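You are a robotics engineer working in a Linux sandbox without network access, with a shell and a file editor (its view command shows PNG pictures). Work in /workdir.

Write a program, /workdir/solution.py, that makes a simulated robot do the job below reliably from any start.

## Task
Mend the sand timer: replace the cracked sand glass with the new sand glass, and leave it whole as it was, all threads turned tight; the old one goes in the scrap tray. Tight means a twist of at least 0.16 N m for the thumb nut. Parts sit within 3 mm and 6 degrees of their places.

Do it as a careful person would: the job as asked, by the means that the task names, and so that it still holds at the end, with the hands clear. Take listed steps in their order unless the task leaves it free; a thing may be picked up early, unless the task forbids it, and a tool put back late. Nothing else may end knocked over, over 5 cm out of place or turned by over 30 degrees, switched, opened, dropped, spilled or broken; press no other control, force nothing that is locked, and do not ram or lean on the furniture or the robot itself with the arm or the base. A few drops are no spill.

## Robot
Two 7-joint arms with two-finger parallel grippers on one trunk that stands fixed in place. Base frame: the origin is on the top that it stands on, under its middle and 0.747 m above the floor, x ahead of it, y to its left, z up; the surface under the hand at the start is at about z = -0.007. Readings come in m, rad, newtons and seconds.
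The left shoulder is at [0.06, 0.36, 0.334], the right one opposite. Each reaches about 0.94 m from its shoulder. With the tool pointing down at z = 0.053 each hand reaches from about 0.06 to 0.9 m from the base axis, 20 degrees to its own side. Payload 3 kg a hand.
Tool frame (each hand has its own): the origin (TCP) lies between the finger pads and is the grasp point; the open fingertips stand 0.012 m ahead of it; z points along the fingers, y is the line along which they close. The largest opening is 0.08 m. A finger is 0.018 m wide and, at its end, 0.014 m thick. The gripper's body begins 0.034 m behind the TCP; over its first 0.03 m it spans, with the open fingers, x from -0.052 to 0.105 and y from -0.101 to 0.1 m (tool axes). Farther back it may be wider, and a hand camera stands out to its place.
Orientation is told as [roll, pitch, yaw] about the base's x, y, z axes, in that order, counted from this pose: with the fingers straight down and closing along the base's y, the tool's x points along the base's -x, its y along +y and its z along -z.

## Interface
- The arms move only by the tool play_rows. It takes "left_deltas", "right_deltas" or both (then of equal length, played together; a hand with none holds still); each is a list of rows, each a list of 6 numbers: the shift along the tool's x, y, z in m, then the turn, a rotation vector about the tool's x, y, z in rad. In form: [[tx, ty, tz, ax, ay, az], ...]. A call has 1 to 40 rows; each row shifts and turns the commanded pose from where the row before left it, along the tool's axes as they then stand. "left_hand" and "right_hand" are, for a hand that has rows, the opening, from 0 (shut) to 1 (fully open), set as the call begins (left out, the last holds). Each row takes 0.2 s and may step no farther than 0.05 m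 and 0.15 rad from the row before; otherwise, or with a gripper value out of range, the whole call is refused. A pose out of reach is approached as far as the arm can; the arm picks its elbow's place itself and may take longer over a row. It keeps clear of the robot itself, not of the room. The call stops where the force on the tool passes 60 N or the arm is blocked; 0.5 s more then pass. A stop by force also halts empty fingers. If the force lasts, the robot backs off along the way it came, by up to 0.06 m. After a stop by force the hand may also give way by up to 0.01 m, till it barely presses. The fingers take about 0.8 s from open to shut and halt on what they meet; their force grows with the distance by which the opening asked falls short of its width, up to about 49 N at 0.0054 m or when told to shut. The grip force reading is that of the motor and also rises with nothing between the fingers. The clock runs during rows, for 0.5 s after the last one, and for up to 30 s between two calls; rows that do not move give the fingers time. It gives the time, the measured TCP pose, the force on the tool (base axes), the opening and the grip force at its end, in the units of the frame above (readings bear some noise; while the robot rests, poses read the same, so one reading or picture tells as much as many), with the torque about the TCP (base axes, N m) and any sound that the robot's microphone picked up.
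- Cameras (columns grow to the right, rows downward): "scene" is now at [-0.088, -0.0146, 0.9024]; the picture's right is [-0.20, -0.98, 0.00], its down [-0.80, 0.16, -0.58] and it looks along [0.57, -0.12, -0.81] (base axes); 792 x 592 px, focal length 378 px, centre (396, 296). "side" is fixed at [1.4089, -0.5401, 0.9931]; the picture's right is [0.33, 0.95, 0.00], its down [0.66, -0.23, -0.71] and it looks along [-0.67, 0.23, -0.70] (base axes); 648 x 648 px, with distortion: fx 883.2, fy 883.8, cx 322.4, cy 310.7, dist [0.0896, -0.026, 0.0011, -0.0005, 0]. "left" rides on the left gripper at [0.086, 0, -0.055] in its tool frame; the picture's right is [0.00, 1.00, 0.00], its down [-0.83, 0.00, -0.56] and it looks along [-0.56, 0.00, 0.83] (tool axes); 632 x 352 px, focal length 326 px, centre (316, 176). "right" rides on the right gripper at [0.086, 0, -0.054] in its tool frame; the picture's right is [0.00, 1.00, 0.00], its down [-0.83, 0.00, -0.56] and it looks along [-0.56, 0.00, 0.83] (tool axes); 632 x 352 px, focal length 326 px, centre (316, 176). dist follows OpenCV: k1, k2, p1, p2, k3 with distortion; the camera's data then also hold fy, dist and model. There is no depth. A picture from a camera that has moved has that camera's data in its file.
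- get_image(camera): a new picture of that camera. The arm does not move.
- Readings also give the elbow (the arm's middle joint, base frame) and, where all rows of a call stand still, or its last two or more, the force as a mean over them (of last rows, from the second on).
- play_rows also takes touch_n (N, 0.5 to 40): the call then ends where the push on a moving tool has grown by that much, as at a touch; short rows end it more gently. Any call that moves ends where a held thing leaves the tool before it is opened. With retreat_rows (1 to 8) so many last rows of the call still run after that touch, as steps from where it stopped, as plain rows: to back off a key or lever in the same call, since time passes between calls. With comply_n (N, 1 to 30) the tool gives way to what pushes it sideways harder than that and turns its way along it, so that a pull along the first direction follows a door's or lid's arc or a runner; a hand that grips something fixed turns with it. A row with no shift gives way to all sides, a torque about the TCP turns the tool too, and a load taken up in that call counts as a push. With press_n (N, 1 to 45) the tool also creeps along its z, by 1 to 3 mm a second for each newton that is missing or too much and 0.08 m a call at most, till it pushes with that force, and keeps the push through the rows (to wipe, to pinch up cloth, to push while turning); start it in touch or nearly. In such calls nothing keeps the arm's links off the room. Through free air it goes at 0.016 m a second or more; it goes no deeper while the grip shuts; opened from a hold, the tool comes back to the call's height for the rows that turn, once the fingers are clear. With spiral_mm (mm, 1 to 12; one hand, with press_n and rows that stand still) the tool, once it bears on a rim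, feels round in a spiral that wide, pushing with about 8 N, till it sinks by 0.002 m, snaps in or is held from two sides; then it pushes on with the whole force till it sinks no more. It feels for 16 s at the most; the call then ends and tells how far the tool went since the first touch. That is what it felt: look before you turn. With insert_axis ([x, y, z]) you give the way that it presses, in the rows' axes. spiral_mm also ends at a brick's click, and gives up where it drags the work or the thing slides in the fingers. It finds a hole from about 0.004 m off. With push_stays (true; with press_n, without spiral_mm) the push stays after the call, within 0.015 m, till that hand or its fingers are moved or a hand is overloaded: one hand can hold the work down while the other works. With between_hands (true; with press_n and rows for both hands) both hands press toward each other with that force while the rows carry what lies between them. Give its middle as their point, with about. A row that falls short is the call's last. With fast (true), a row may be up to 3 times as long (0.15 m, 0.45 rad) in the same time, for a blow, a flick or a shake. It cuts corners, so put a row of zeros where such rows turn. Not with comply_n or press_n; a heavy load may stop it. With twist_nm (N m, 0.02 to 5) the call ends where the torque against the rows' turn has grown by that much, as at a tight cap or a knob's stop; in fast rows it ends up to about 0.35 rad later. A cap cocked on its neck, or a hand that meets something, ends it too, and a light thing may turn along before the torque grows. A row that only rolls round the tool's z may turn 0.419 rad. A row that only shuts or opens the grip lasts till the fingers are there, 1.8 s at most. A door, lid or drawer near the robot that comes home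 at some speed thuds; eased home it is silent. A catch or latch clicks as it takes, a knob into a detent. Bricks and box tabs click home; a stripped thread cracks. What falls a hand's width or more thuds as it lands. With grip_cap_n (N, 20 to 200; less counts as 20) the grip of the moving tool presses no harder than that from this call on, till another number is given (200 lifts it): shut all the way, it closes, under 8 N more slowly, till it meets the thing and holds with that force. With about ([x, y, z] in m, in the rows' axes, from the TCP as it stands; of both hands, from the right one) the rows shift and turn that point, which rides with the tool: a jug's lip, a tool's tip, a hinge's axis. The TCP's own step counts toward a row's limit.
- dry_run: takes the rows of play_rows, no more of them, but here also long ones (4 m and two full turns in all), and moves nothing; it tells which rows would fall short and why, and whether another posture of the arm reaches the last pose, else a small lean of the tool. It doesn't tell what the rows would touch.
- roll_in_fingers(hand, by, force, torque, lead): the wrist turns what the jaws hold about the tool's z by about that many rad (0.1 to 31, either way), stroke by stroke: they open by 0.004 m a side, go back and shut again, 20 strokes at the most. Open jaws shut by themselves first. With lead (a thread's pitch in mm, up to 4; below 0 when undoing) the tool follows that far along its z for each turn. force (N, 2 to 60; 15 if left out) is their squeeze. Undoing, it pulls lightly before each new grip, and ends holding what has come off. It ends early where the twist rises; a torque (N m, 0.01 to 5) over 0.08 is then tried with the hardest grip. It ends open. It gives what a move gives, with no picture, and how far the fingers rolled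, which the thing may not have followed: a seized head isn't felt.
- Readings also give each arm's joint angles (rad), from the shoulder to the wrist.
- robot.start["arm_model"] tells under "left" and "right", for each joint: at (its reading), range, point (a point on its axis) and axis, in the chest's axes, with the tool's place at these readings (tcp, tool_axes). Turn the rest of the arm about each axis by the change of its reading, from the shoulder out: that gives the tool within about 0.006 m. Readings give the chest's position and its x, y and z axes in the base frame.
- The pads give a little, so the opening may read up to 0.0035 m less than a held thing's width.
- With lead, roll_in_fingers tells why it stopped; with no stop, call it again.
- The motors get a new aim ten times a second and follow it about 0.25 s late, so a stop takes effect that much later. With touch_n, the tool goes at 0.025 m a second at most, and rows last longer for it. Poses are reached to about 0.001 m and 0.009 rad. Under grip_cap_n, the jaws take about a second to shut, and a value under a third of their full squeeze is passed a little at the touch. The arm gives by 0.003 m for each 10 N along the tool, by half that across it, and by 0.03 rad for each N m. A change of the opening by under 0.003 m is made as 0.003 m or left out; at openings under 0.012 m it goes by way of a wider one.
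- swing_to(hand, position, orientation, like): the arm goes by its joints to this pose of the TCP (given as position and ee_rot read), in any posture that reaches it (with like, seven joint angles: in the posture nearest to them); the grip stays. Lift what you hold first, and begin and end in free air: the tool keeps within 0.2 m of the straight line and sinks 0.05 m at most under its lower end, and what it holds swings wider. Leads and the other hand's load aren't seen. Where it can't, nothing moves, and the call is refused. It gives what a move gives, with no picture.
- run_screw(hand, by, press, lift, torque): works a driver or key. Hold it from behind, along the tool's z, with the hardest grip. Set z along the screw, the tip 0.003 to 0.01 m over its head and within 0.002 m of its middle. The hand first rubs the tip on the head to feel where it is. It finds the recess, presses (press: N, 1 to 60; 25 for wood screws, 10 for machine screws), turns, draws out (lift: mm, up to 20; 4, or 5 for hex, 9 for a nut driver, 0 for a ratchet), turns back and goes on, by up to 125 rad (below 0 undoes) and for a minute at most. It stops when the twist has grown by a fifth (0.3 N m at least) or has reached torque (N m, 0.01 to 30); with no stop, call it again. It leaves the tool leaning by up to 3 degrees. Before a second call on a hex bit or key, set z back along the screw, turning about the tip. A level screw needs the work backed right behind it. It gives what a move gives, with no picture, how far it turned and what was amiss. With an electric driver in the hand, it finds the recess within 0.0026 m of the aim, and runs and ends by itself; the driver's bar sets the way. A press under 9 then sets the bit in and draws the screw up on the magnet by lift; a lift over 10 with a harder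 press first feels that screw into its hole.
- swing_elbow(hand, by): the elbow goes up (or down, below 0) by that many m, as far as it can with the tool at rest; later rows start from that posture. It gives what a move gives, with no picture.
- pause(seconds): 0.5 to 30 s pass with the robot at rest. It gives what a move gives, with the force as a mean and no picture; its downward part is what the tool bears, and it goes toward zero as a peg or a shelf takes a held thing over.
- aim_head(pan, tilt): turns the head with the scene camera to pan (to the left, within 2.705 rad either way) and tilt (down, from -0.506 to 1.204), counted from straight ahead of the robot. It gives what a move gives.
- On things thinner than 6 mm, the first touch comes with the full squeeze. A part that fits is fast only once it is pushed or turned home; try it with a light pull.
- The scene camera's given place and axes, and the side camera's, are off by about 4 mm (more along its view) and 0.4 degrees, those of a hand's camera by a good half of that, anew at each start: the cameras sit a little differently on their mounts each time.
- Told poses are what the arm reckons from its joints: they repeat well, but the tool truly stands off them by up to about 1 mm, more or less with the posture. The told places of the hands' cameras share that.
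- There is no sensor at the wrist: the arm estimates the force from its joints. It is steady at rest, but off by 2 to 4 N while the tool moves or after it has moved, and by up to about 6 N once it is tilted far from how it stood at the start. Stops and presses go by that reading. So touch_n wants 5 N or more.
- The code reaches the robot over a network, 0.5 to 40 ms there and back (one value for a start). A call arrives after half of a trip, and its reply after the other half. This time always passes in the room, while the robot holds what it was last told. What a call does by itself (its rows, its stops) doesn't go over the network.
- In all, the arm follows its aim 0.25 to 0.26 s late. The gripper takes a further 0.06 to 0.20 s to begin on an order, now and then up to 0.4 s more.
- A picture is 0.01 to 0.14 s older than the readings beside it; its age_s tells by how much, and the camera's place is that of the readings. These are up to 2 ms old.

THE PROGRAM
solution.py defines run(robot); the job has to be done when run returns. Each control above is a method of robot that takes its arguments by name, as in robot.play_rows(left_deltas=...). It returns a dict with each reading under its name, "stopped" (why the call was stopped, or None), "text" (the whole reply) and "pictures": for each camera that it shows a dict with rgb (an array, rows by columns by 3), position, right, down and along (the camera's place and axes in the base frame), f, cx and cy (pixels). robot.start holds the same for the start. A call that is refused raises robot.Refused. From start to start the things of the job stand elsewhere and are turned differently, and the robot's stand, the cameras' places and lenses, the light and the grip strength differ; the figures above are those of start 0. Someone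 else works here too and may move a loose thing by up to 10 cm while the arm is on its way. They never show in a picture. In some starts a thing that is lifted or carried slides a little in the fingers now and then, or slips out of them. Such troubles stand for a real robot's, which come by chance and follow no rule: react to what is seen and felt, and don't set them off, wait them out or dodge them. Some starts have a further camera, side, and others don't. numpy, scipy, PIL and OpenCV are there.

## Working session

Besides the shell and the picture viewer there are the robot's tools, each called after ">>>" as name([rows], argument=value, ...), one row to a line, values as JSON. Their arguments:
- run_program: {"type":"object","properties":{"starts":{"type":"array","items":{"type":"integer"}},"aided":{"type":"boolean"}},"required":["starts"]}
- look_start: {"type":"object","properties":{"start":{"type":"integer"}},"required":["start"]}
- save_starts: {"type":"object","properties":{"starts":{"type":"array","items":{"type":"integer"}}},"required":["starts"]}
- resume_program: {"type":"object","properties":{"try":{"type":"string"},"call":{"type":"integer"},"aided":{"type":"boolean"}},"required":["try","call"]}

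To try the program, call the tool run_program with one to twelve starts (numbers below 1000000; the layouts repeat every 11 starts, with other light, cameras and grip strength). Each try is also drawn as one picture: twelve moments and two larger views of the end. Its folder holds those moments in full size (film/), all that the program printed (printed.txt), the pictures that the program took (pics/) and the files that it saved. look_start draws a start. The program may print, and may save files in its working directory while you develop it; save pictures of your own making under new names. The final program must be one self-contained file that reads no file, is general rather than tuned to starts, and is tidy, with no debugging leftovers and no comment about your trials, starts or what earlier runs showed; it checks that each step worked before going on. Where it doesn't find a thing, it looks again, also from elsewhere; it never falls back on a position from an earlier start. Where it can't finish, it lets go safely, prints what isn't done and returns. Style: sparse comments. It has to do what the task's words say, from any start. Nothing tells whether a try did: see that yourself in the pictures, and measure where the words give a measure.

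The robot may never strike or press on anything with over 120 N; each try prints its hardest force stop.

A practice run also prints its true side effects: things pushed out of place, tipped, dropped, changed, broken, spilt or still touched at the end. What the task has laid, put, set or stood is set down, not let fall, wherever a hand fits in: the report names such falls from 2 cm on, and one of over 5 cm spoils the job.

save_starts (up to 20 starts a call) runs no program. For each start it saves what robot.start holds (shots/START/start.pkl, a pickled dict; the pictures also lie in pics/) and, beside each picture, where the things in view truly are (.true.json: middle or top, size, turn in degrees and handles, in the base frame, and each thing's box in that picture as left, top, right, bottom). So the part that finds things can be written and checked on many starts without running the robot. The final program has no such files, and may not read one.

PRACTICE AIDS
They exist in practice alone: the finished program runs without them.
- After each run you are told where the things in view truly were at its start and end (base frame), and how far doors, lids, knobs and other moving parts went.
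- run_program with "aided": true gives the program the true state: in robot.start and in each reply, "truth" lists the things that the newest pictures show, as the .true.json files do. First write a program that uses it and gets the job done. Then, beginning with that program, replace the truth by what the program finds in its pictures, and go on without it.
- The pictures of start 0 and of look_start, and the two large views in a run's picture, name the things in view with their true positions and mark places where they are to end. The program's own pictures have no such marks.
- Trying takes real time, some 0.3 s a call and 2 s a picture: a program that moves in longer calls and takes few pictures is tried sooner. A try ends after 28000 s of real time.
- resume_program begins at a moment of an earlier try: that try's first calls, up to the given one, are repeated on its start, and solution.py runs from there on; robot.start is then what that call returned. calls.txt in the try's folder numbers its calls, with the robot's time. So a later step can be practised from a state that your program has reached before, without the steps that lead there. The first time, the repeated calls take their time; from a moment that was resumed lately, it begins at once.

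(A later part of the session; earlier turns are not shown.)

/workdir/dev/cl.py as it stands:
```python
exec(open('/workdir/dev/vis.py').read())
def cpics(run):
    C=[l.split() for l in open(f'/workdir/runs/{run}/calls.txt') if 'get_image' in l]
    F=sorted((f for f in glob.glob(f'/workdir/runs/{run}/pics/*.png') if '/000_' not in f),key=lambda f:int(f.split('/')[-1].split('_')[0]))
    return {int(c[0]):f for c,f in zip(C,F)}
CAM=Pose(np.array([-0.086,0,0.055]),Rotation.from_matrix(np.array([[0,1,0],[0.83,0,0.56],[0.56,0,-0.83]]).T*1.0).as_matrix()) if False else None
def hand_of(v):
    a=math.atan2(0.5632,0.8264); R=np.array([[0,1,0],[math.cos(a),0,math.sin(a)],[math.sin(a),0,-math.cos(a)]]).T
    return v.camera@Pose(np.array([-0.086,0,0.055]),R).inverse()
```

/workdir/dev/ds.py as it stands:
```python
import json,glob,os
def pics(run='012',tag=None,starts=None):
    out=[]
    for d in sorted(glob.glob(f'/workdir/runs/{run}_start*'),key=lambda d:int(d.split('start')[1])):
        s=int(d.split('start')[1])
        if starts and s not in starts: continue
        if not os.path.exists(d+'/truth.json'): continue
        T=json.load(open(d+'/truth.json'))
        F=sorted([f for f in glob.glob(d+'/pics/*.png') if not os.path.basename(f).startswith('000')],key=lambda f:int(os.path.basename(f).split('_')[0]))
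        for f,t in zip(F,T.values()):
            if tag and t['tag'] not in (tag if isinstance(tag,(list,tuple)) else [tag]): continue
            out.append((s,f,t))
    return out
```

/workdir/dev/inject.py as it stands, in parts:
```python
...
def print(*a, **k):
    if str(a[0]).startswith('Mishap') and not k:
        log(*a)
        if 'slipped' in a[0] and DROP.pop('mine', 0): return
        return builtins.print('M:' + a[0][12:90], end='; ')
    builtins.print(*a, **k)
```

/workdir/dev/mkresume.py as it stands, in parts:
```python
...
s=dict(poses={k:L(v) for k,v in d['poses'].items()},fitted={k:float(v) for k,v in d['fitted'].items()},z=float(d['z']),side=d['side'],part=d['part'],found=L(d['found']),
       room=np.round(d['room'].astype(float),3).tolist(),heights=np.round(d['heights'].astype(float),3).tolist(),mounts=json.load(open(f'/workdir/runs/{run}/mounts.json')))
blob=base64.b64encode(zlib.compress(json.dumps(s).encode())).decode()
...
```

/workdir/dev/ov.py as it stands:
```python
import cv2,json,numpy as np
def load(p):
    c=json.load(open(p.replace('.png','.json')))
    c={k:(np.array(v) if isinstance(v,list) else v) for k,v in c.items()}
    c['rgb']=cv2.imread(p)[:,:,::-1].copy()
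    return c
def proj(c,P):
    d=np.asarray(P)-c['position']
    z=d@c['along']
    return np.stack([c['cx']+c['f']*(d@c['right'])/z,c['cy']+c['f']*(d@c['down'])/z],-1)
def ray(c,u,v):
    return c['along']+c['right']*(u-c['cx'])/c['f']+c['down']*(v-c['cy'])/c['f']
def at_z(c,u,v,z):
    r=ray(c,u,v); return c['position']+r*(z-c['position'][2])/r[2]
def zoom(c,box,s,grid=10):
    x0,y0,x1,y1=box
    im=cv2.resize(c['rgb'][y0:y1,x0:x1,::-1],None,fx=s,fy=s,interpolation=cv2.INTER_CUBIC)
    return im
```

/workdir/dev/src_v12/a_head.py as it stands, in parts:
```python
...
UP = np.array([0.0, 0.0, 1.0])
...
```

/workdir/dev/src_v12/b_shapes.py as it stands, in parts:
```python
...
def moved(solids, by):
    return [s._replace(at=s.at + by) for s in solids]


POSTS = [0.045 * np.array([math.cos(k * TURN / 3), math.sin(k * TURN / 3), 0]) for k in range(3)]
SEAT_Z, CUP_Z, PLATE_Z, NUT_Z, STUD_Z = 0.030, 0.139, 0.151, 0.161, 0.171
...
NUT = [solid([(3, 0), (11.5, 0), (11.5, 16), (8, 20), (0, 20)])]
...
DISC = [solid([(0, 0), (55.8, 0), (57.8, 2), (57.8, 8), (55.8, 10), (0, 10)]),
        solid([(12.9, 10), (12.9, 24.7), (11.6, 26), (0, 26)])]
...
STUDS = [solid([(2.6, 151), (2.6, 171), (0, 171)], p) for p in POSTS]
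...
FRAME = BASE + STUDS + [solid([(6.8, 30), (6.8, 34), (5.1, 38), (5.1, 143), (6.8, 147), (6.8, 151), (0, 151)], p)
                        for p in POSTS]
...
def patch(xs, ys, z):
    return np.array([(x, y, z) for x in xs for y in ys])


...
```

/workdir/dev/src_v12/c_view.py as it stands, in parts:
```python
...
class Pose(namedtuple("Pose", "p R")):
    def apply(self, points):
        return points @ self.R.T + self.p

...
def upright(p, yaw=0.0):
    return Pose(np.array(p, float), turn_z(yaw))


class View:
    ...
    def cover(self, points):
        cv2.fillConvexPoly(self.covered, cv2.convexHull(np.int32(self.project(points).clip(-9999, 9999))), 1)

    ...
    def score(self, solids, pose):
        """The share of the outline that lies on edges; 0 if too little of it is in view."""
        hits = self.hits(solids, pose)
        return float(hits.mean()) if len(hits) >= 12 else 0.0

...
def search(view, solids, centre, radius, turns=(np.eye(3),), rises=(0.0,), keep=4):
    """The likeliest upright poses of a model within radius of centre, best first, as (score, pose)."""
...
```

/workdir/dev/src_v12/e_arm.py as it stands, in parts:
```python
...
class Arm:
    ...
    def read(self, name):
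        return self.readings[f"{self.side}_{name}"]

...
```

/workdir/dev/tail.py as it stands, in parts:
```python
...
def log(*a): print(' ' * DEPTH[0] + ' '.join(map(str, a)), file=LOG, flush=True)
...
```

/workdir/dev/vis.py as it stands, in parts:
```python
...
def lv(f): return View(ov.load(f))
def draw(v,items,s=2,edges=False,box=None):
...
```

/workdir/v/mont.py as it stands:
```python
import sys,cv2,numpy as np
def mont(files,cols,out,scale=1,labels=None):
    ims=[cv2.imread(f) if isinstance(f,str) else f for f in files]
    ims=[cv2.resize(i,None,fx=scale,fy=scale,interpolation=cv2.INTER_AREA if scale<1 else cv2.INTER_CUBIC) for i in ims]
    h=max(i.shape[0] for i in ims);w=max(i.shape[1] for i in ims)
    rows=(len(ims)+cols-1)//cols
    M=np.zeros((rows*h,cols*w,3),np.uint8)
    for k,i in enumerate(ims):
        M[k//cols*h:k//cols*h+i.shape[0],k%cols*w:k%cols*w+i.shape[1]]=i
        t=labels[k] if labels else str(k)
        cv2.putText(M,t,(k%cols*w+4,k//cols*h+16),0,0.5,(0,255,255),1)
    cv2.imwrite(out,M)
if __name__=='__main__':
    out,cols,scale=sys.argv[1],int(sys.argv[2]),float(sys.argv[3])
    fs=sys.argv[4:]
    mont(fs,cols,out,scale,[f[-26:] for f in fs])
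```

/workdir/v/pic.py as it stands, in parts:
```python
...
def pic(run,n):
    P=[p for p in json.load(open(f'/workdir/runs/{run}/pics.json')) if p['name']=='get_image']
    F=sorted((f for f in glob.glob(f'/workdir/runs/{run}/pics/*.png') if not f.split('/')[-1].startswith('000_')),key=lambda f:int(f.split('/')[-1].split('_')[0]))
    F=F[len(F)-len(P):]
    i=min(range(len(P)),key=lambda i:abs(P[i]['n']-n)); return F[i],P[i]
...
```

```bash
cd /workdir; n=$(grep -a -n "> unscrew third" runs/070_start108/log.txt | head -1 | cut -d: -f1); tail -n +$n runs/070_start108/log.txt | grep -av "^ *~" | sed 's/H \[[^]]*\] q \[[^]]*\]//; s/new s.*top p/top p/' | cut -c1-175 | head -90
```

```text
 > unscrew third thumb nut
  . 387 t581 r 1 [0.0,0.0,0.0] 0.00 _hand=0.3625 > p [558.8,140.3,60.1] [-0.3,0.4,124.4] F [-1.2,-0.7,-1.5] Tz-0.06  o28.8 g0
  . 388 t582 r 3 [0.4,-0.3,-39.9] 0.00 > p [559.5,140.3,99.4] [-0.3,0.4,124.4] F [-1.3,-0.7,-1.8] Tz-0.11  o28.8 g0
  . 389 t585 r 12 [239.2,103.9,-113.2] 1.55 > p [424.4,-101.0,213.1] [-0.2,-0.2,35.6] F [-1.0,-1.1,-2.1] Tz-0.05  o28.8 g0
  . 390 get_image right timer[449,-63,76]y26 top p[450,-63,154]y26 thumb[560,140,1]y-103 thumb[424,-100,161]y141 thumb[441,201,1]y-130 crack[450,-63,79]y25
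  = recognise view0 timer 0.008 -> True s0.67 [450.7,-63.0,-9.4]y-5.6
  . 391 t589 r 12 [-0.1,1.0,0.0] 1.57 > p [424.4,-100.6,212.8] [0.1,-0.3,-54.2] F [-0.8,-0.3,-0.5] Tz-0.03  o28.8 g0
  . 392 t590 r 2 [0.4,0.3,-0.1] -0.00 > p [424.2,-99.5,212.7] [0.1,-0.3,-54.1] F [-0.3,-0.7,-0.1] Tz-0.10  o28.8 g0
  . 393 get_image right timer[449,-63,76]y26 top p[450,-63,154]y26 thumb[560,140,1]y-103 thumb[424,-100,161]y141 thumb[441,201,1]y-130 crack[450,-63,79]y25
  = pinpoint timer <lambda> -> (view0 view0) [450.1,-62.8,-9.4]y-4.7 ERR[1.1,0.2,-0.1]y-0.7 t0
  = nut_rise third thumb nut (view0 view0) -> 0.00133 
  . 394 t591 r 3 [-0.2,-0.1,23.8] 0.00 > p [424.8,-99.5,189.0] [0.1,-0.3,-54.1] F [-1.6,-1.6,-1.5] Tz0.00  o28.8 g0
  . 395 t594 r 11 [-0.0,0.0,19.6] 0.00 uch_n=5 > p [425.0,-99.5,169.2] [0.1,-0.3,-54.1] F [0.2,-1.3,-0.1] Tz-0.04  o28.8 g0
  = lower [424.5,-99.8,169.4]y-54.5 -> -0.0002304 
  . 396 t595 r 2 [0.0,-0.0,0.3] 0.00 > p [425.1,-99.4,169.3] [0.1,-0.3,-54.1] F [0.2,-1.4,-0.2] Tz-0.05  o28.8 g0
  . 397 t596 r 1 [0.0,0.0,0.0] 0.00 _hand=0 cap_n=200 > p [424.9,-99.9,169.0] [0.2,-0.3,-54.1] F [0.0,-2.4,-0.3] Tz-0.03  o23.0 g53
  . 398 t596 r 2 [0.3,0.8,1.6] 0.00 > p [425.1,-99.1,168.9] [0.2,-0.3,-54.1] F [-1.1,-4.5,4.6] Tz-0.04  o23.0 g53
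  . 399 t598 r 3 [0.0,-0.0,-0.1] -0.52 > p [425.1,-99.0,169.0] [0.2,-0.3,-24.3] F [-2.9,-2.5,3.0] Tz-0.05  o23.0 g54
  . 400 t598 r 2 [-0.1,0.2,0.0] 0.00 > p [425.1,-99.0,169.0] [0.2,-0.3,-24.2] F [-2.8,-2.3,3.0] Tz-0.04  o23.0 g53
  > let_go third thumb nut (0 0 0.04 0.08)
   . 401 t600 r 1 [0.0,0.0,0.0] 0.00 _hand=0.3625 > p [425.1,-99.0,168.9] [0.2,-0.3,-24.3] F [-1.3,-0.6,-2.1] Tz-0.07  o28.8 g0
   . 402 get_image right timer[450,-62,76]y26 top p[451,-62,154]y26 thumb[560,140,1]y-103 thumb[425,-99,161]y171 thumb[441,201,1]y-130 crack[451,-62,79]y26
   = aside [-0.5,-0.5,-0.0] 0.79
  = let_go third thumb nut (0 0 0.04 0.08) -> view0 
  . 403 t601 r 3 [0.0,-0.0,-0.6] 0.52 > p [424.8,-98.7,167.4] [0.2,-0.4,-54.4] F [-1.2,-0.9,-0.3] Tz-0.10  o28.8 g0
  . 404 get_image right timer[450,-62,76]y26 top p[451,-62,154]y26 thumb[560,140,1]y-103 thumb[425,-99,161]y171 thumb[441,201,1]y-130 crack[451,-62,79]y26
  = follow third thumb nut (view0 view0) -> -0.02201 s0.60 rise 1.41 nut [424.2,-98.7,153.0]y-5.9 ERR[0.6,-0.3,-0.1]y-1.9 t0
  = nut_rise third thumb nut (view0 view0) -> 0.0005468 
  . 405 t603 r 2 [0.7,-0.5,-1.6] -0.00 > p [424.6,-98.8,169.9] [0.2,-0.4,-54.3] F [-0.6,0.0,0.0] Tz0.01  o28.8 g0
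  . 406 t604 r 1 [0.0,0.0,0.0] 0.00 _hand=0 cap_n=200 > p [424.7,-98.8,169.8] [0.2,-0.4,-54.2] F [-0.1,0.5,-0.1] Tz0.02  o22.7 g53
  . 407 t605 r 2 [0.3,0.8,1.6] 0.00 > p [424.8,-98.3,169.8] [0.1,-0.4,-54.3] F [-2.0,-3.2,5.2] Tz0.03  o22.7 g53
  . 408 t608 r 13 [-0.0,0.0,-0.8] -4.71 > p [425.4,-97.9,170.5] [0.3,0.1,-143.9] F [0.8,-0.5,2.2] Tz-0.09  o22.5 g53
  . 409 t609 r 2 [0.7,0.3,0.0] 0.00 > p [425.7,-97.9,170.5] [0.3,0.0,-143.9] F [0.6,-1.1,2.2] Tz-0.10  o22.5 g53
  > let_go third thumb nut (0 0 0.04 0.08)
   . 410 t611 r 1 [0.0,0.0,0.0] 0.00 _hand=0.3625 > p [425.5,-98.1,169.0] [0.3,0.0,-144.4] F [-0.1,-1.1,-0.9] Tz-0.05  o28.6 g0
   . 411 get_image right timer[452,-61,76]y25 top p[453,-62,154]y25 thumb[560,140,1]y-103 thumb[426,-98,162]y80 thumb[441,201,1]y-130 crack[452,-61,79]y25
   = aside [-2.5,0.0,-0.0] 0.63
  = let_go third thumb nut (0 0 0.04 0.08) -> view0 
  . 412 t614 r 13 [-0.0,0.0,-1.3] 4.71 > p [425.7,-98.4,170.0] [0.0,0.2,-54.2] F [-1.7,-1.2,-1.3] Tz-0.06  o28.6 g0
  . 413 get_image right timer[452,-61,76]y25 top p[453,-62,154]y25 thumb[560,140,1]y-103 thumb[426,-98,162]y80 thumb[441,201,1]y-130 crack[452,-61,79]y25
  = follow third thumb nut (view0 view0) -> 0.01074 s0.54 rise 2.16 nut [425.8,-98.0,153.8]y-5.3 ERR[-0.1,-0.2,-0.1]y-0.3 t0
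  = nut_rise third thumb nut (view0 view0) -> 0.001207 
  . 414 t616 r 2 [-0.3,0.3,-0.3] -0.00 > p [425.7,-98.1,170.8] [0.1,0.2,-54.0] F [-1.6,-0.4,-1.6] Tz-0.08  o28.6 g0
  . 415 t617 r 1 [0.0,0.0,0.0] 0.00 _hand=0 cap_n=200 > p [425.9,-97.9,170.8] [-0.2,-0.2,-54.0] F [-0.1,-0.3,-1.0] Tz-0.07  o22.7 g53
  . 416 t618 r 2 [0.3,0.8,1.6] 0.00 > p [427.0,-97.4,170.7] [-0.2,-0.2,-54.0] F [-2.2,-3.0,3.6] Tz-0.10  o22.7 g53
  . 417 t621 r 13 [-0.0,0.0,-0.7] -4.71 > p [426.9,-97.1,171.4] [-0.1,0.1,-143.9] F [-1.2,-1.6,0.7] Tz-0.03  o22.7 g53
  . 418 t622 r 2 [0.6,0.2,0.0] 0.00 > p [426.9,-97.1,171.4] [-0.1,0.1,-144.0] F [-1.3,-1.5,0.8] Tz-0.04  o22.7 g53
  > let_go third thumb nut (0 0 0.04 0.08)
   . 419 t623 r 1 [0.0,0.0,0.0] 0.00 _hand=0.3625 > p [427.1,-96.9,170.5] [-0.1,0.1,-143.9] F [-0.9,-0.7,-1.9] Tz-0.05  o28.7 g0
   . 420 get_image right timer[453,-60,76]y25 top p[454,-61,154]y25 thumb[560,140,1]y-103 thumb[427,-97,163]y-9 thumb[441,201,1]y-130 crack[452,-60,79]y25
   = aside [-2.5,0.0,-0.0] 0.84
  = let_go third thumb nut (0 0 0.04 0.08) -> view0 
  . 421 t626 r 13 [-0.0,0.0,-0.5] 4.71 > p [427.2,-97.0,170.5] [0.3,-0.1,-54.1] F [-0.8,-0.3,-1.1] Tz-0.13  o28.7 g0
  . 422 get_image right timer[453,-60,76]y25 top p[454,-61,154]y25 thumb[560,140,1]y-103 thumb[427,-97,163]y-9 thumb[441,201,1]y-130 crack[452,-60,79]y25
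  = follow third thumb nut (view0 view0) -> 0.1205 s0.56 rise 2.91 nut [431.7,-99.9,154.5]y1.6 ERR[0.1,-0.3,-0.1]y6.6 t0
  = nut_rise third thumb nut (view0 view0) -> -0.001919 
  . 423 t628 r 3 [-5.1,2.3,-1.0] -0.00 > p [432.1,-100.2,171.4] [0.3,0.0,-54.0] F [-2.0,-0.6,-1.0] Tz-0.13  o28.7 g0
  . 424 t630 r 1 [0.0,0.0,0.0] 0.00 _hand=0 cap_n=200 > p [432.1,-100.2,171.1] [0.3,0.0,-54.0] F [-1.4,-0.6,-1.9] Tz-0.06  o22.7 g53
  . 425 t630 r 2 [0.4,0.7,1.6] 0.00 > p [432.0,-99.6,171.2] [0.3,0.0,-54.0] F [-1.7,-2.9,0.8] Tz-0.13  o22.7 g53
  . 426 t634 r 13 [-0.0,0.0,-0.8] -4.71 > p [432.7,-99.5,171.6] [0.1,0.1,-143.7] F [-1.1,-2.4,1.8] Tz0.00  o22.5 g53
  . 427 t634 r 2 [0.3,0.6,0.0] 0.00 > p [432.7,-99.5,171.6] [0.1,0.1,-143.7] F [-1.2,-0.2,1.6] Tz0.03  o22.5 g53
  > let_go third thumb nut (0 0 0.04 0.08)
   . 428 t635 r 1 [0.0,0.0,0.0] 0.00 _hand=0.3625 > p [432.7,-99.6,170.6] [0.1,0.1,-144.1] F [-0.5,-0.6,-1.5] Tz0.00  o28.6 g0
   . 429 get_image right timer[453,-55,76]y39 top p[455,-55,154]y39 thumb[560,140,1]y-103 thumb[437,-97,164]y-99 thumb[441,201,1]y-130 crack[453,-54,79]y39
   = aside [2.0,-0.5,0.0] 0.21
  = let_go third thumb nut (0 0 0.04 0.08) -> view0 
  . 430 t638 r 13 [-0.0,0.0,-1.2] 4.72 > p [432.9,-99.7,171.8] [0.1,-0.2,-54.8] F [-1.3,-1.4,-0.9] Tz0.12  o28.7 g0
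  . 431 get_image right timer[413,-135,76]y-118 top p[412,-137,154]y-118 thumb[560,140,1]y-103 thumb[412,-90,164]y127 thumb[441,201,1]y-130 crack[413,-135,79]y-118
. 432 t643 r 1 [-0.3,0.0,-0.5] 0.00 > p [432.7,-99.5,172.6] [0.2,-0.2,-54.7] F [-1.4,0.2,-2.3] Tz0.08  o28.6 g0
. 433 t645 r 7 [0.0,-0.0,-45.0] 0.00 > p [432.9,-99.9,217.4] [0.1,-0.2,-54.7] F [-0.7,-1.6,-2.8] Tz-0.05  o28.6 g0
> take third thumb nut
 > unscrew third thumb nut
  . 434 t646 r 1 [0.0,0.0,0.0] 0.00 _hand=0.3625 > p [432.9,-99.9,217.5] [0.2,-0.2,-54.7] F [-0.8,-1.3,-2.9] Tz-0.05  o28.6 g0
  . 435 t647 r 2 [0.0,0.0,0.2] 0.00 > p [432.9,-99.9,217.5] [0.2,-0.2,-54.7] F [-0.9,-1.4,-3.0] Tz-0.05  o28.6 g0
  . 436 t650 r 12 [1.0,-0.4,0.0] -1.57 > p [431.4,-100.0,217.1] [-0.1,-0.1,35.3] F [-0.9,-0.4,-1.5] Tz-0.11  o28.6 g0
  . 437 get_image right timer[412,-135,76]y-118 top p[412,-136,154]y-118 thumb[560,140,1]y-103 thumb[411,-91,164]y131 thumb[441,201,1]y-130 crack[413,-135,79]y-117
  = recognise view0 timer 0.008 -> False s0.15 [453.1,-60.3,-9.4]y1.6
  = recognise view0 timer 0.04 -> False s0.17 [453.1,-60.3,-9.4]y1.6
  > seek timer
   . 438 t654 r 5 [0.0,0.0,-101.8] 0.00 > p [431.1,-100.0,319.0] [-0.1,-0.1,35.2] F [-0.6,-1.4,-2.9] Tz-0.10  o28.6 g0
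   . 439 t655 r 5 [-39.6,19.7,-17.2] -0.03 > p [452.6,-60.1,330.9] [-0.3,20.0,36.3] F [-1.7,-1.5,-2.0] Tz-0.13  o28.6 g0
   . 440 get_image right timer[412,-135,76]y-118 top p[412,-136,154]y-118 thumb[560,140,1]y-103 thumb[411,-91,164]y131 thumb[441,201,1]y-130 crack[413,-135,79]y-117
   = recognise view0 timer 0.14 -> False s0.20 [453.1,-60.3,-9.4]y1.6
   . 441 t667 r 12 [-0.0,0.0,-0.0] 1.41 > p [452.8,-60.9,330.6] [0.1,19.9,-49.2] F [-0.9,0.9,-1.6] Tz-0.05  o28.6 g0
   . 442 get_image right timer[412,-135,76]y-118 top p[412,-136,154]y-118 thumb[560,140,1]y-103 thumb[411,-91,164]y131 thumb[441,201,1]y-130 crack[413,-135,79]y-117
   = recognise view0 timer 0.14 -> True s0.47 [412.5,-136.0,-9.4]y-39.1
  . 443 t679 r 12 [44.7,-96.0,79.9] -1.42 > p [370.3,-152.0,255.4] [0.0,-0.1,34.0] F [0.2,0.4,-1.1] Tz-0.02  o28.6 g0
  . 444 t680 r 3 [0.0,0.0,39.1] -0.00 > p [370.6,-151.9,216.1] [0.0,-0.1,34.0] F [-1.3,-0.7,-0.6] Tz0.01  o28.6 g0
  . 445 get_image right timer[412,-135,76]y-118 top p[412,-136,154]y-118 thumb[560,140,1]y-103 thumb[411,-91,164]y131 thumb[441,201,1]y-130 crack[413,-135,79]y-117
  = recognise view0 timer 0.008 -> True s0.52 [412.7,-135.2,-9.4]y-28.3
```

View /workdir/runs/070_start108/film.png

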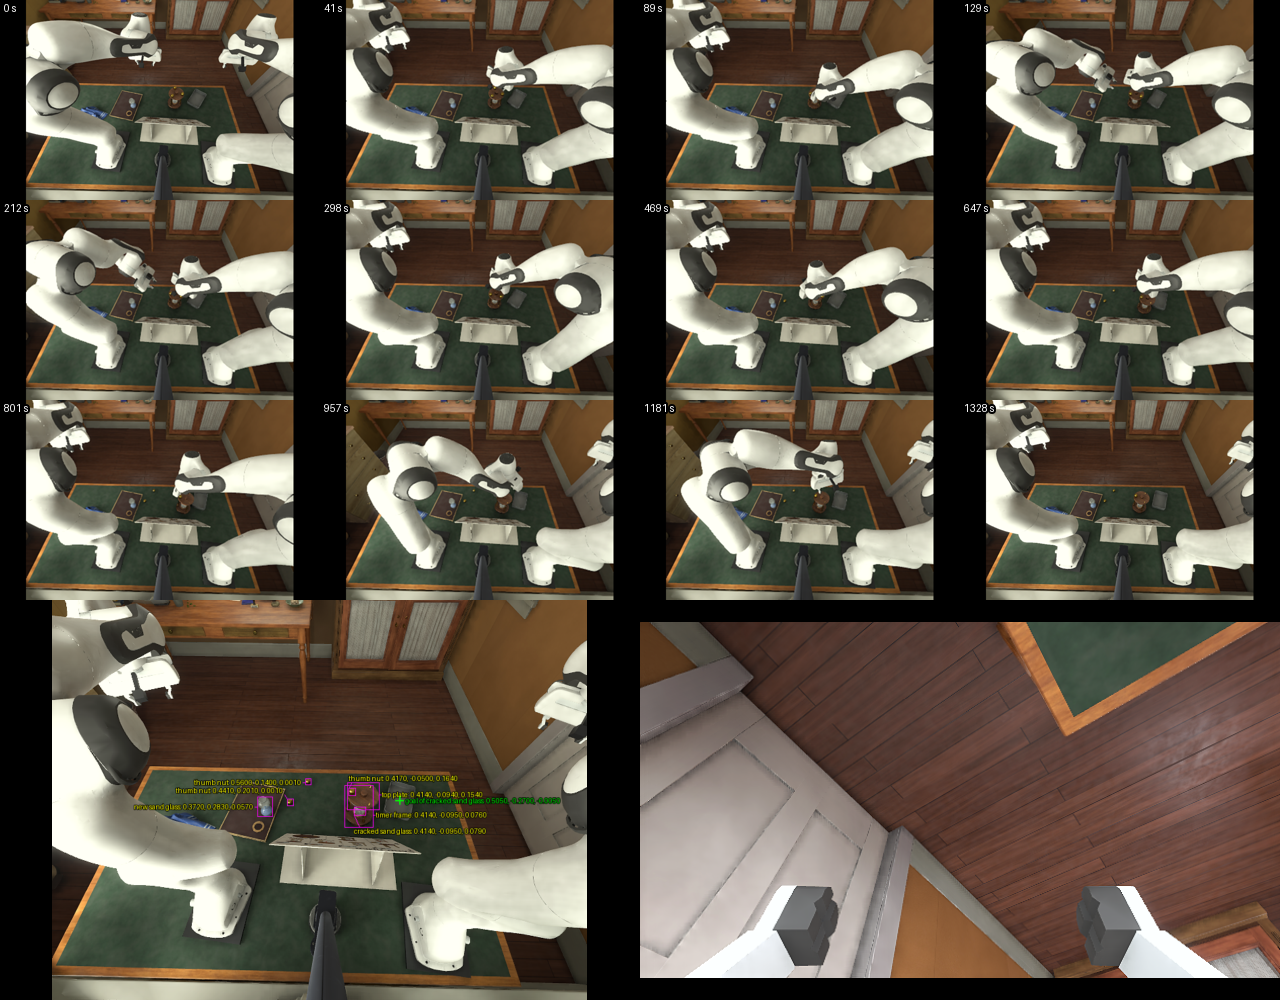

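```bash
cd /workdir && n=$(grep -a -n "\. 445 get_image" runs/070_start108/log.txt | head -1 | cut -d: -f1); tail -n +$n runs/070_start108/log.txt | grep -av "^ *~" | grep -av "^ *\. [0-9]* t[0-9]" | sed 's/new s.*top p/top p/; s/top p.*//' | cut -c1-150 | head -70;  python - <<'EOF'
import glob,re,collections,numpy as np
D=collections.defaultdict(list); S=collections.defaultdict(list)
for f in sorted(glob.glob('runs/070*/log.txt')):
    for l in open(f,errors='ignore'):
        m=re.search(r'> let_go .*?(glass|nut|plate|cup) \((\S+)',l)
        if m: key=m.groups()
        m=re.search(r'= aside \[(.*)\] (.*)',l)
        if m: D[key].append([float(x) for x in m.group(1).split(',')[:2]]+[float(m.group(2))])
        m=re.search(r'= seen (\S+) (.*)',l)
        if m: S[key[0]].append(float(m.group(1)))
for k,v in D.items():
    v=np.array(v); print(k,len(v),'score',np.sort(v[:,2])[:8],'|y|',np.sort(abs(v[:,1]))[-8:],'x=2.5:',(abs(v[:,0])>2.4).sum())
for k,v in S.items(): print(k,sorted(v))
E=[]
for f in sorted(glob.glob('runs/0[457]*/log.txt')):
    for l in open(f,errors='ignore'):
        m=re.search(r'= follow (\w+).*ERR\[(.*)\]y(\S+)',l)
        if m: E.append((abs(float(m.group(3))),f.split('/')[1],m.group(1)))
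print(len(E),np.percentile([e[0] for e in E],[50,90,99]),sorted(E)[-12:])
EOF
```

```text
  . 445 get_image right timer[412,-135,76]y-118 
  = recognise view0 timer 0.008 -> True s0.52 [412.7,-135.2,-9.4]y-28.3
  . 448 swing_to right [0.55,-0.35,0.02,2.77,0.01,0.72,1.57]
  . 449 get_image right timer[412,-135,76]y-118 
  = pinpoint timer <lambda> -> (view0 view0) [412.4,-135.3,-9.4]y-28.1 ERR[0.4,-0.3,-0.1]y-0.1 t0
> recover third thumb nut
 > locate third thumb nut 0.2
  > look_round [374.2,-159.1,-9.4] 0.26
   . 455 get_image right timer[412,-135,76]y-118 
   . 457 get_image right timer[412,-135,76]y-118 
   . 459 swing_to right [0.49,-0.16,-0.01,2.49,-0.45,0.91,-1.18]
   . 460 get_image right timer[412,-135,76]y-118 
   . 462 get_image right timer[412,-135,76]y-118 
  = look_round [374.2,-159.1,-9.4] 0.26 -> (view0 view0 view0 view0) 
  > look_round [411.0,-90.2,154.4] 0.2941
   . 466 get_image right timer[412,-135,76]y-118 
   . 469 get_image right timer[412,-135,76]y-118 
   . 472 get_image right timer[412,-135,76]y-118 
   . 474 get_image right timer[412,-135,76]y-118 
  = look_round [411.0,-90.2,154.4] 0.2941 -> (view0 view0 view0 view0) 
 = locate third thumb nut 0.2 -> [411.2,-90.3,154.7]y0.0t0.9 
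 = seated third thumb nut -> False 
 = handy third thumb nut -> False 
 > turn_over third thumb nut (right left)
 = turn_over third thumb nut (right left) -> False 
 > pick_up third thumb nut (right left)
  > reach_in [411.2,-90.3,171.2]y90.0 0.037
   = lower [411.2,-90.3,171.2]y90.0 [0.0,0.0,1000.0] -> -0.0004119 
  = reach_in [411.2,-90.3,171.2]y90.0 0.037 -> ([0.0,0.0,40.0] True) 
 = pick_up third thumb nut (right left) -> True 
 > locate third thumb nut 0.2
  > look_round [411.2,-90.3,-9.4] 0.26
   . 489 get_image right timer[412,-127,76]y-120 
   . 491 get_image right timer[412,-127,76]y-120 
   . 493 get_image right timer[412,-127,76]y-120 
   . 495 swing_to right [0.70,-0.16,0.01,2.48,0.41,0.96,1.04]
   . 496 get_image right timer[412,-127,76]y-120 
  = look_round [411.2,-90.3,-9.4] 0.26 -> (view0 view0 view0 view0) 
  > look_round [412.4,-82.0,154.5] 0.2942
   . 500 get_image right timer[412,-127,76]y-120 
   . 502 get_image right timer[412,-127,76]y-120 
   . 504 get_image right timer[412,-127,76]y-120 
   . 506 swing_to right [0.66,-0.12,-0.00,2.46,-0.14,0.46,-2.87]
   . 507 get_image right timer[412,-127,76]y-120 
  = look_round [412.4,-82.0,154.5] 0.2942 -> (view0 view0 view0 view0) 
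 = locate third thumb nut 0.2 -> [412.4,-82.2,154.6]y0.0t0.3 
 = seated third thumb nut -> False 
 = handy third thumb nut -> False 
 > turn_over third thumb nut (right left)
 = turn_over third thumb nut (right left) -> False 
 > pick_up third thumb nut (right left)
  > reach_in [412.4,-82.2,171.1]y60.0 0.037
   = lower [412.4,-82.2,171.1]y60.0 [0.0,0.0,1000.0] -> -0.0001076 
  = reach_in [412.4,-82.2,171.1]y60.0 0.037 -> ([0.0,0.0,40.0] True) 
 = pick_up third thumb nut (right left) -> True 
 > locate third thumb nut 0.2
  > look_round [412.4,-82.2,-9.4] 0.26
   . 521 swing_to right [0.68,-0.15,0.04,2.46,0.42,0.96,1.04]
   . 522 get_image right timer[414,-122,76]y-120 
   . 525 get_image right timer[414,-122,76]y-120 
   . 527 get_image right timer[414,-122,76]y-120 
   . 529 swing_to right [0.72,-0.09,-0.08,2.53,-0.17,0.36,-2.84]
   . 530 get_image right timer[414,-122,76]y-120 
  = look_round [412.4,-82.2,-9.4] 0.26 -> (view0 view0 view0 view0) 
  > look_round [413.7,-76.2,154.5] 0.2941
   . 534 get_image right timer[414,-122,76]y-120 
   . 536 swing_to right [0.67,-0.17,0.04,2.40,-0.41,0.98,-1.23]
   . 537 get_image right timer[414,-122,76]y-120 
   . 539 get_image right timer[414,-122,76]y-120 
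   . 541 get_image right timer[414,-122,76]y-120 
('nut', '0') 618 score [0.21 0.57 0.6  0.61 0.63 0.63 0.63 0.63] |y| [1.  1.  1.  1.  1.  1.  1.  1.5] x=2.5: 2
('nut', '0.04') 35 score [0.76 0.77 0.78 0.79 0.79 0.79 0.8  0.81] |y| [0.5 0.5 0.5 0.5 0.5 0.5 1.  1. ] x=2.5: 0
('plate', '0.04') 22 score [0.65 0.67 0.68 0.69 0.69 0.71 0.71 0.71] |y| [0.5 0.5 0.5 0.5 0.5 0.5 0.5 1. ] x=2.5: 0
('cup', '0.04') 22 score [0.76 0.76 0.79 0.8  0.81 0.81 0.81 0.81] |y| [0.3 0.3 0.3 0.7 0.8 0.8 0.8 1.3] x=2.5: 0
('glass', '0.04') 22 score [0.48 0.48 0.52 0.53 0.58 0.58 0.58 0.59] |y| [0.5 0.5 0.5 0.5 0.5 0.5 1.  1. ] x=2.5: 1
glass [0.47, 0.5, 0.5, 0.5, 0.52, 0.55, 0.56, 0.58, 0.59, 0.6, 0.64]
cup [0.81, 0.82, 0.84, 0.87, 0.87, 0.87, 0.89, 0.9, 0.9, 0.9, 0.91]
plate [0.68, 0.71, 0.71, 0.73, 0.74, 0.74, 0.74, 0.75, 0.76, 0.77, 0.78]
4222 [0.3 0.6 1. ] [(1.3, '044_start28', 'first'), (1.3, '055_start80', 'first'), (1.3, '070_start107', 'first'), (1.4, '044_start23', 'third'), (1.4, '052_start62', 'third'), (1.4, '052_start62', 'third'), (1.5, '052_start62', 'third'), (1.5, '055_start80', 'first'), (1.5, '070_start113', 'second'), (1.9, '070_start108', 'third'), (2.0, '055_start80', 'first'), (6.6, '070_start108', 'third')]
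```

```bash
cd /workdir && cat dev/vis.py && cat v/pic.py
```

```text
import sys,json,glob,pickle
sys.path[:0]=['/workdir/dev','/workdir/v']
exec(''.join(open(f).read() for f in sorted(glob.glob('/workdir/src/[a-z]_*.py'))))
import ov
from ds import pics
from mont import mont
def lv(f): return View(ov.load(f))
def draw(v,items,s=2,edges=False,box=None):
    im=cv2.resize(v.rgb[:,:,::-1],None,fx=s,fy=s,interpolation=cv2.INTER_CUBIC)
    if edges:
        v.find_edges()
        for u in v.edges: cv2.circle(im,tuple(np.int32((u+0.5)*s)),0,(255,255,0),-1)
    for so,po in items:
        pts,n,e,gap=v.match(so,po)
        for u,g in zip(v.project(po.apply(pts)),gap): cv2.circle(im,tuple(np.int32((u+0.5)*s)),1,(0,255,0) if g<1.6 else (0,0,255),-1)
    if box: im=im[box[1]*s:box[3]*s,box[0]*s:box[2]*s]
    return im
def T(t,name,i=0): return [x for x in t['truth'] if x['name']==name][i]
def tframe(t):
    f=T(t,'timer frame'); return upright(np.array(f['centre'])-[0,0,0.0853],math.radians(f['yaw']+90))
def timer(nuts=(0,1,2)):
    s=moved(DISC,UP*PLATE_Z)+FRAME
    for k in nuts: s=s+moved(NUT,POSTS[k]+UP*NUT_Z)
    return s
def grid(r,step,rz=0,sz=None):
    a=np.arange(-r,r+1e-9,step); z=np.arange(-rz,rz+1e-9,sz or step)
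    return np.stack(np.meshgrid(a,a,z),-1).reshape(-1,3)
def single(v,S,p,r=0.009,rz=0.009):
    g=grid(r,0.001,rz,0.0015); sc=v.scan(S,p,g,2.5); p=Pose(p.p+g[sc.argmax()],p.R)
    return refine([v],S,p,[.003,.003,.003,0,0,.05])[0]
def calib(vs,S,p0):
    P=[single(v,S,p0) for v in vs]
    A=np.concatenate([np.c_[np.eye(3),-v.camera.R] for v in vs]+[np.c_[np.zeros((3,3)),np.eye(3)*0.1]])
    x=np.linalg.lstsq(A,np.concatenate([q.p for q in P]+[np.zeros(3)]),rcond=None)[0]
    m0=upright(x[3:])
    for v in vs: v.camera=v.camera@m0
    q,m=refine(vs,S,Pose(x[:3],P[0].R),[.003,.003,.003,0,0,.05],[.002]*3+[.005]*3)
    for v in vs: v.camera=v.camera@m
    return q,m0@m
def shape_stats(items,names):
    acc={}
    for v,S,q in items:
        pts,n,e,gap=v.match(S,q)
        u=v.project(q.apply(pts)); res=((e-u)*n).sum(1)
        at=np.array([S[i//100].at for i in o]); rad=unit((pts-at)*[1,1,0])
        jr=((v.project(q.apply(pts+1e-3*rad))-u)*n).sum(1); jz=((v.project(q.apply(pts+1e-3*UP))-u)*n).sum(1)
        for i in range(len(o)):
            key=(names[o[i]//100],o[i]%100,tuple(np.round(S[o[i]//100].profile[o[i]%50]*1000,2).tolist()))
            acc.setdefault(key,[]).append((jr[i],jz[i],res[i],gap[i]))
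    for key in sorted(acc):
        a=np.array(acc[key]); ok=a[:,3]<3.0
        if ok.sum()<10: print(key,len(a),'few'); continue
        r=least_squares(lambda x:np.r_[a[ok,:2]@x-a[ok,2],x*1.0],[0,0],loss='cauchy',f_scale=0.5)
        print(key,len(a),'hit %.2f'%(a[:,3]<1.6).mean(),'dr %.2f dz %.2f'%tuple(r.x),'mad %.2f'%np.median(np.abs(r.fun)))
import json,glob
def pic(run,n):
    P=[p for p in json.load(open(f'/workdir/runs/{run}/pics.json')) if p['name']=='get_image']
    F=sorted((f for f in glob.glob(f'/workdir/runs/{run}/pics/*.png') if not f.split('/')[-1].startswith('000_')),key=lambda f:int(f.split('/')[-1].split('_')[0]))
    F=F[len(F)-len(P):]
    i=min(range(len(P)),key=lambda i:abs(P[i]['n']-n)); return F[i],P[i]
if __name__=='__main__':
    import sys; from mont import mont
    ns=list(map(int,sys.argv[3:])); mont([pic(sys.argv[1],n)[0] for n in ns],int(sys.argv[2]),'/tmp/m.png',1,[str(pic(sys.argv[1],n)[1]['n']) for n in ns])
```

```bash
cd /workdir && export OMP_NUM_THREADS=1 OPENBLAS_NUM_THREADS=1; cat > dev/rv.py <<'EOF'
exec(open('/workdir/dev/cl.py').read())
from pic import pic
def rview(run,n,opening):
    f,t=pic(run,n); v=lv(f); side='left' if 'left' in f.split('/')[-1] else 'right'
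    v.hand=hand_of(v); m=json.load(open(f'/workdir/runs/{run}/mounts.json'))[side]; v.camera=v.camera@Pose(np.array(m[0]),np.array(m[1])); v.truth=t
    half=opening/2
    finger = np.r_[patch([-0.011, 0.011], [half - 0.001, half + 0.016], -0.014), patch([-0.011, 0.011], [half - 0.001, half + 0.017], 0.002), patch([-0.014, 0.014], [half + 0.002, half + 0.036], 0.034)]
    for s in (1,-1): v.cover(v.hand.apply(finger*[1,s,1]))
    return v
EOF
python - <<'EOF'
exec(open('/workdir/dev/rv.py').read())
vs=[rview('070_start108',n,0.0287) for n in (420,422)]
print([v.hand.p for v in vs])
S=FRAME+STUDS*2+moved(DISC,UP*PLATE_Z)+moved(NUT,POSTS[2]+UP*(NUT_Z+0.0029))
a=upright([0.4531,-0.0603,-0.0094],math.radians(1.6)); b=upright([0.4531,-0.0603,-0.0094],math.radians(-5))
print([[round(v.score(S,p),2) for v in vs] for p in (a,b)])
cv2.imwrite('/tmp/m.png',np.vstack([np.hstack([draw(v,[(S,p)],1) for v in vs]) for p in (a,b)]))
EOF
```

```text
[array([ 0.42633623, -0.09654532,  0.16903812]), array([ 0.42691392, -0.09773978,  0.16897987])]
[[0.35, 0.31], [0.42, 0.37]]
```

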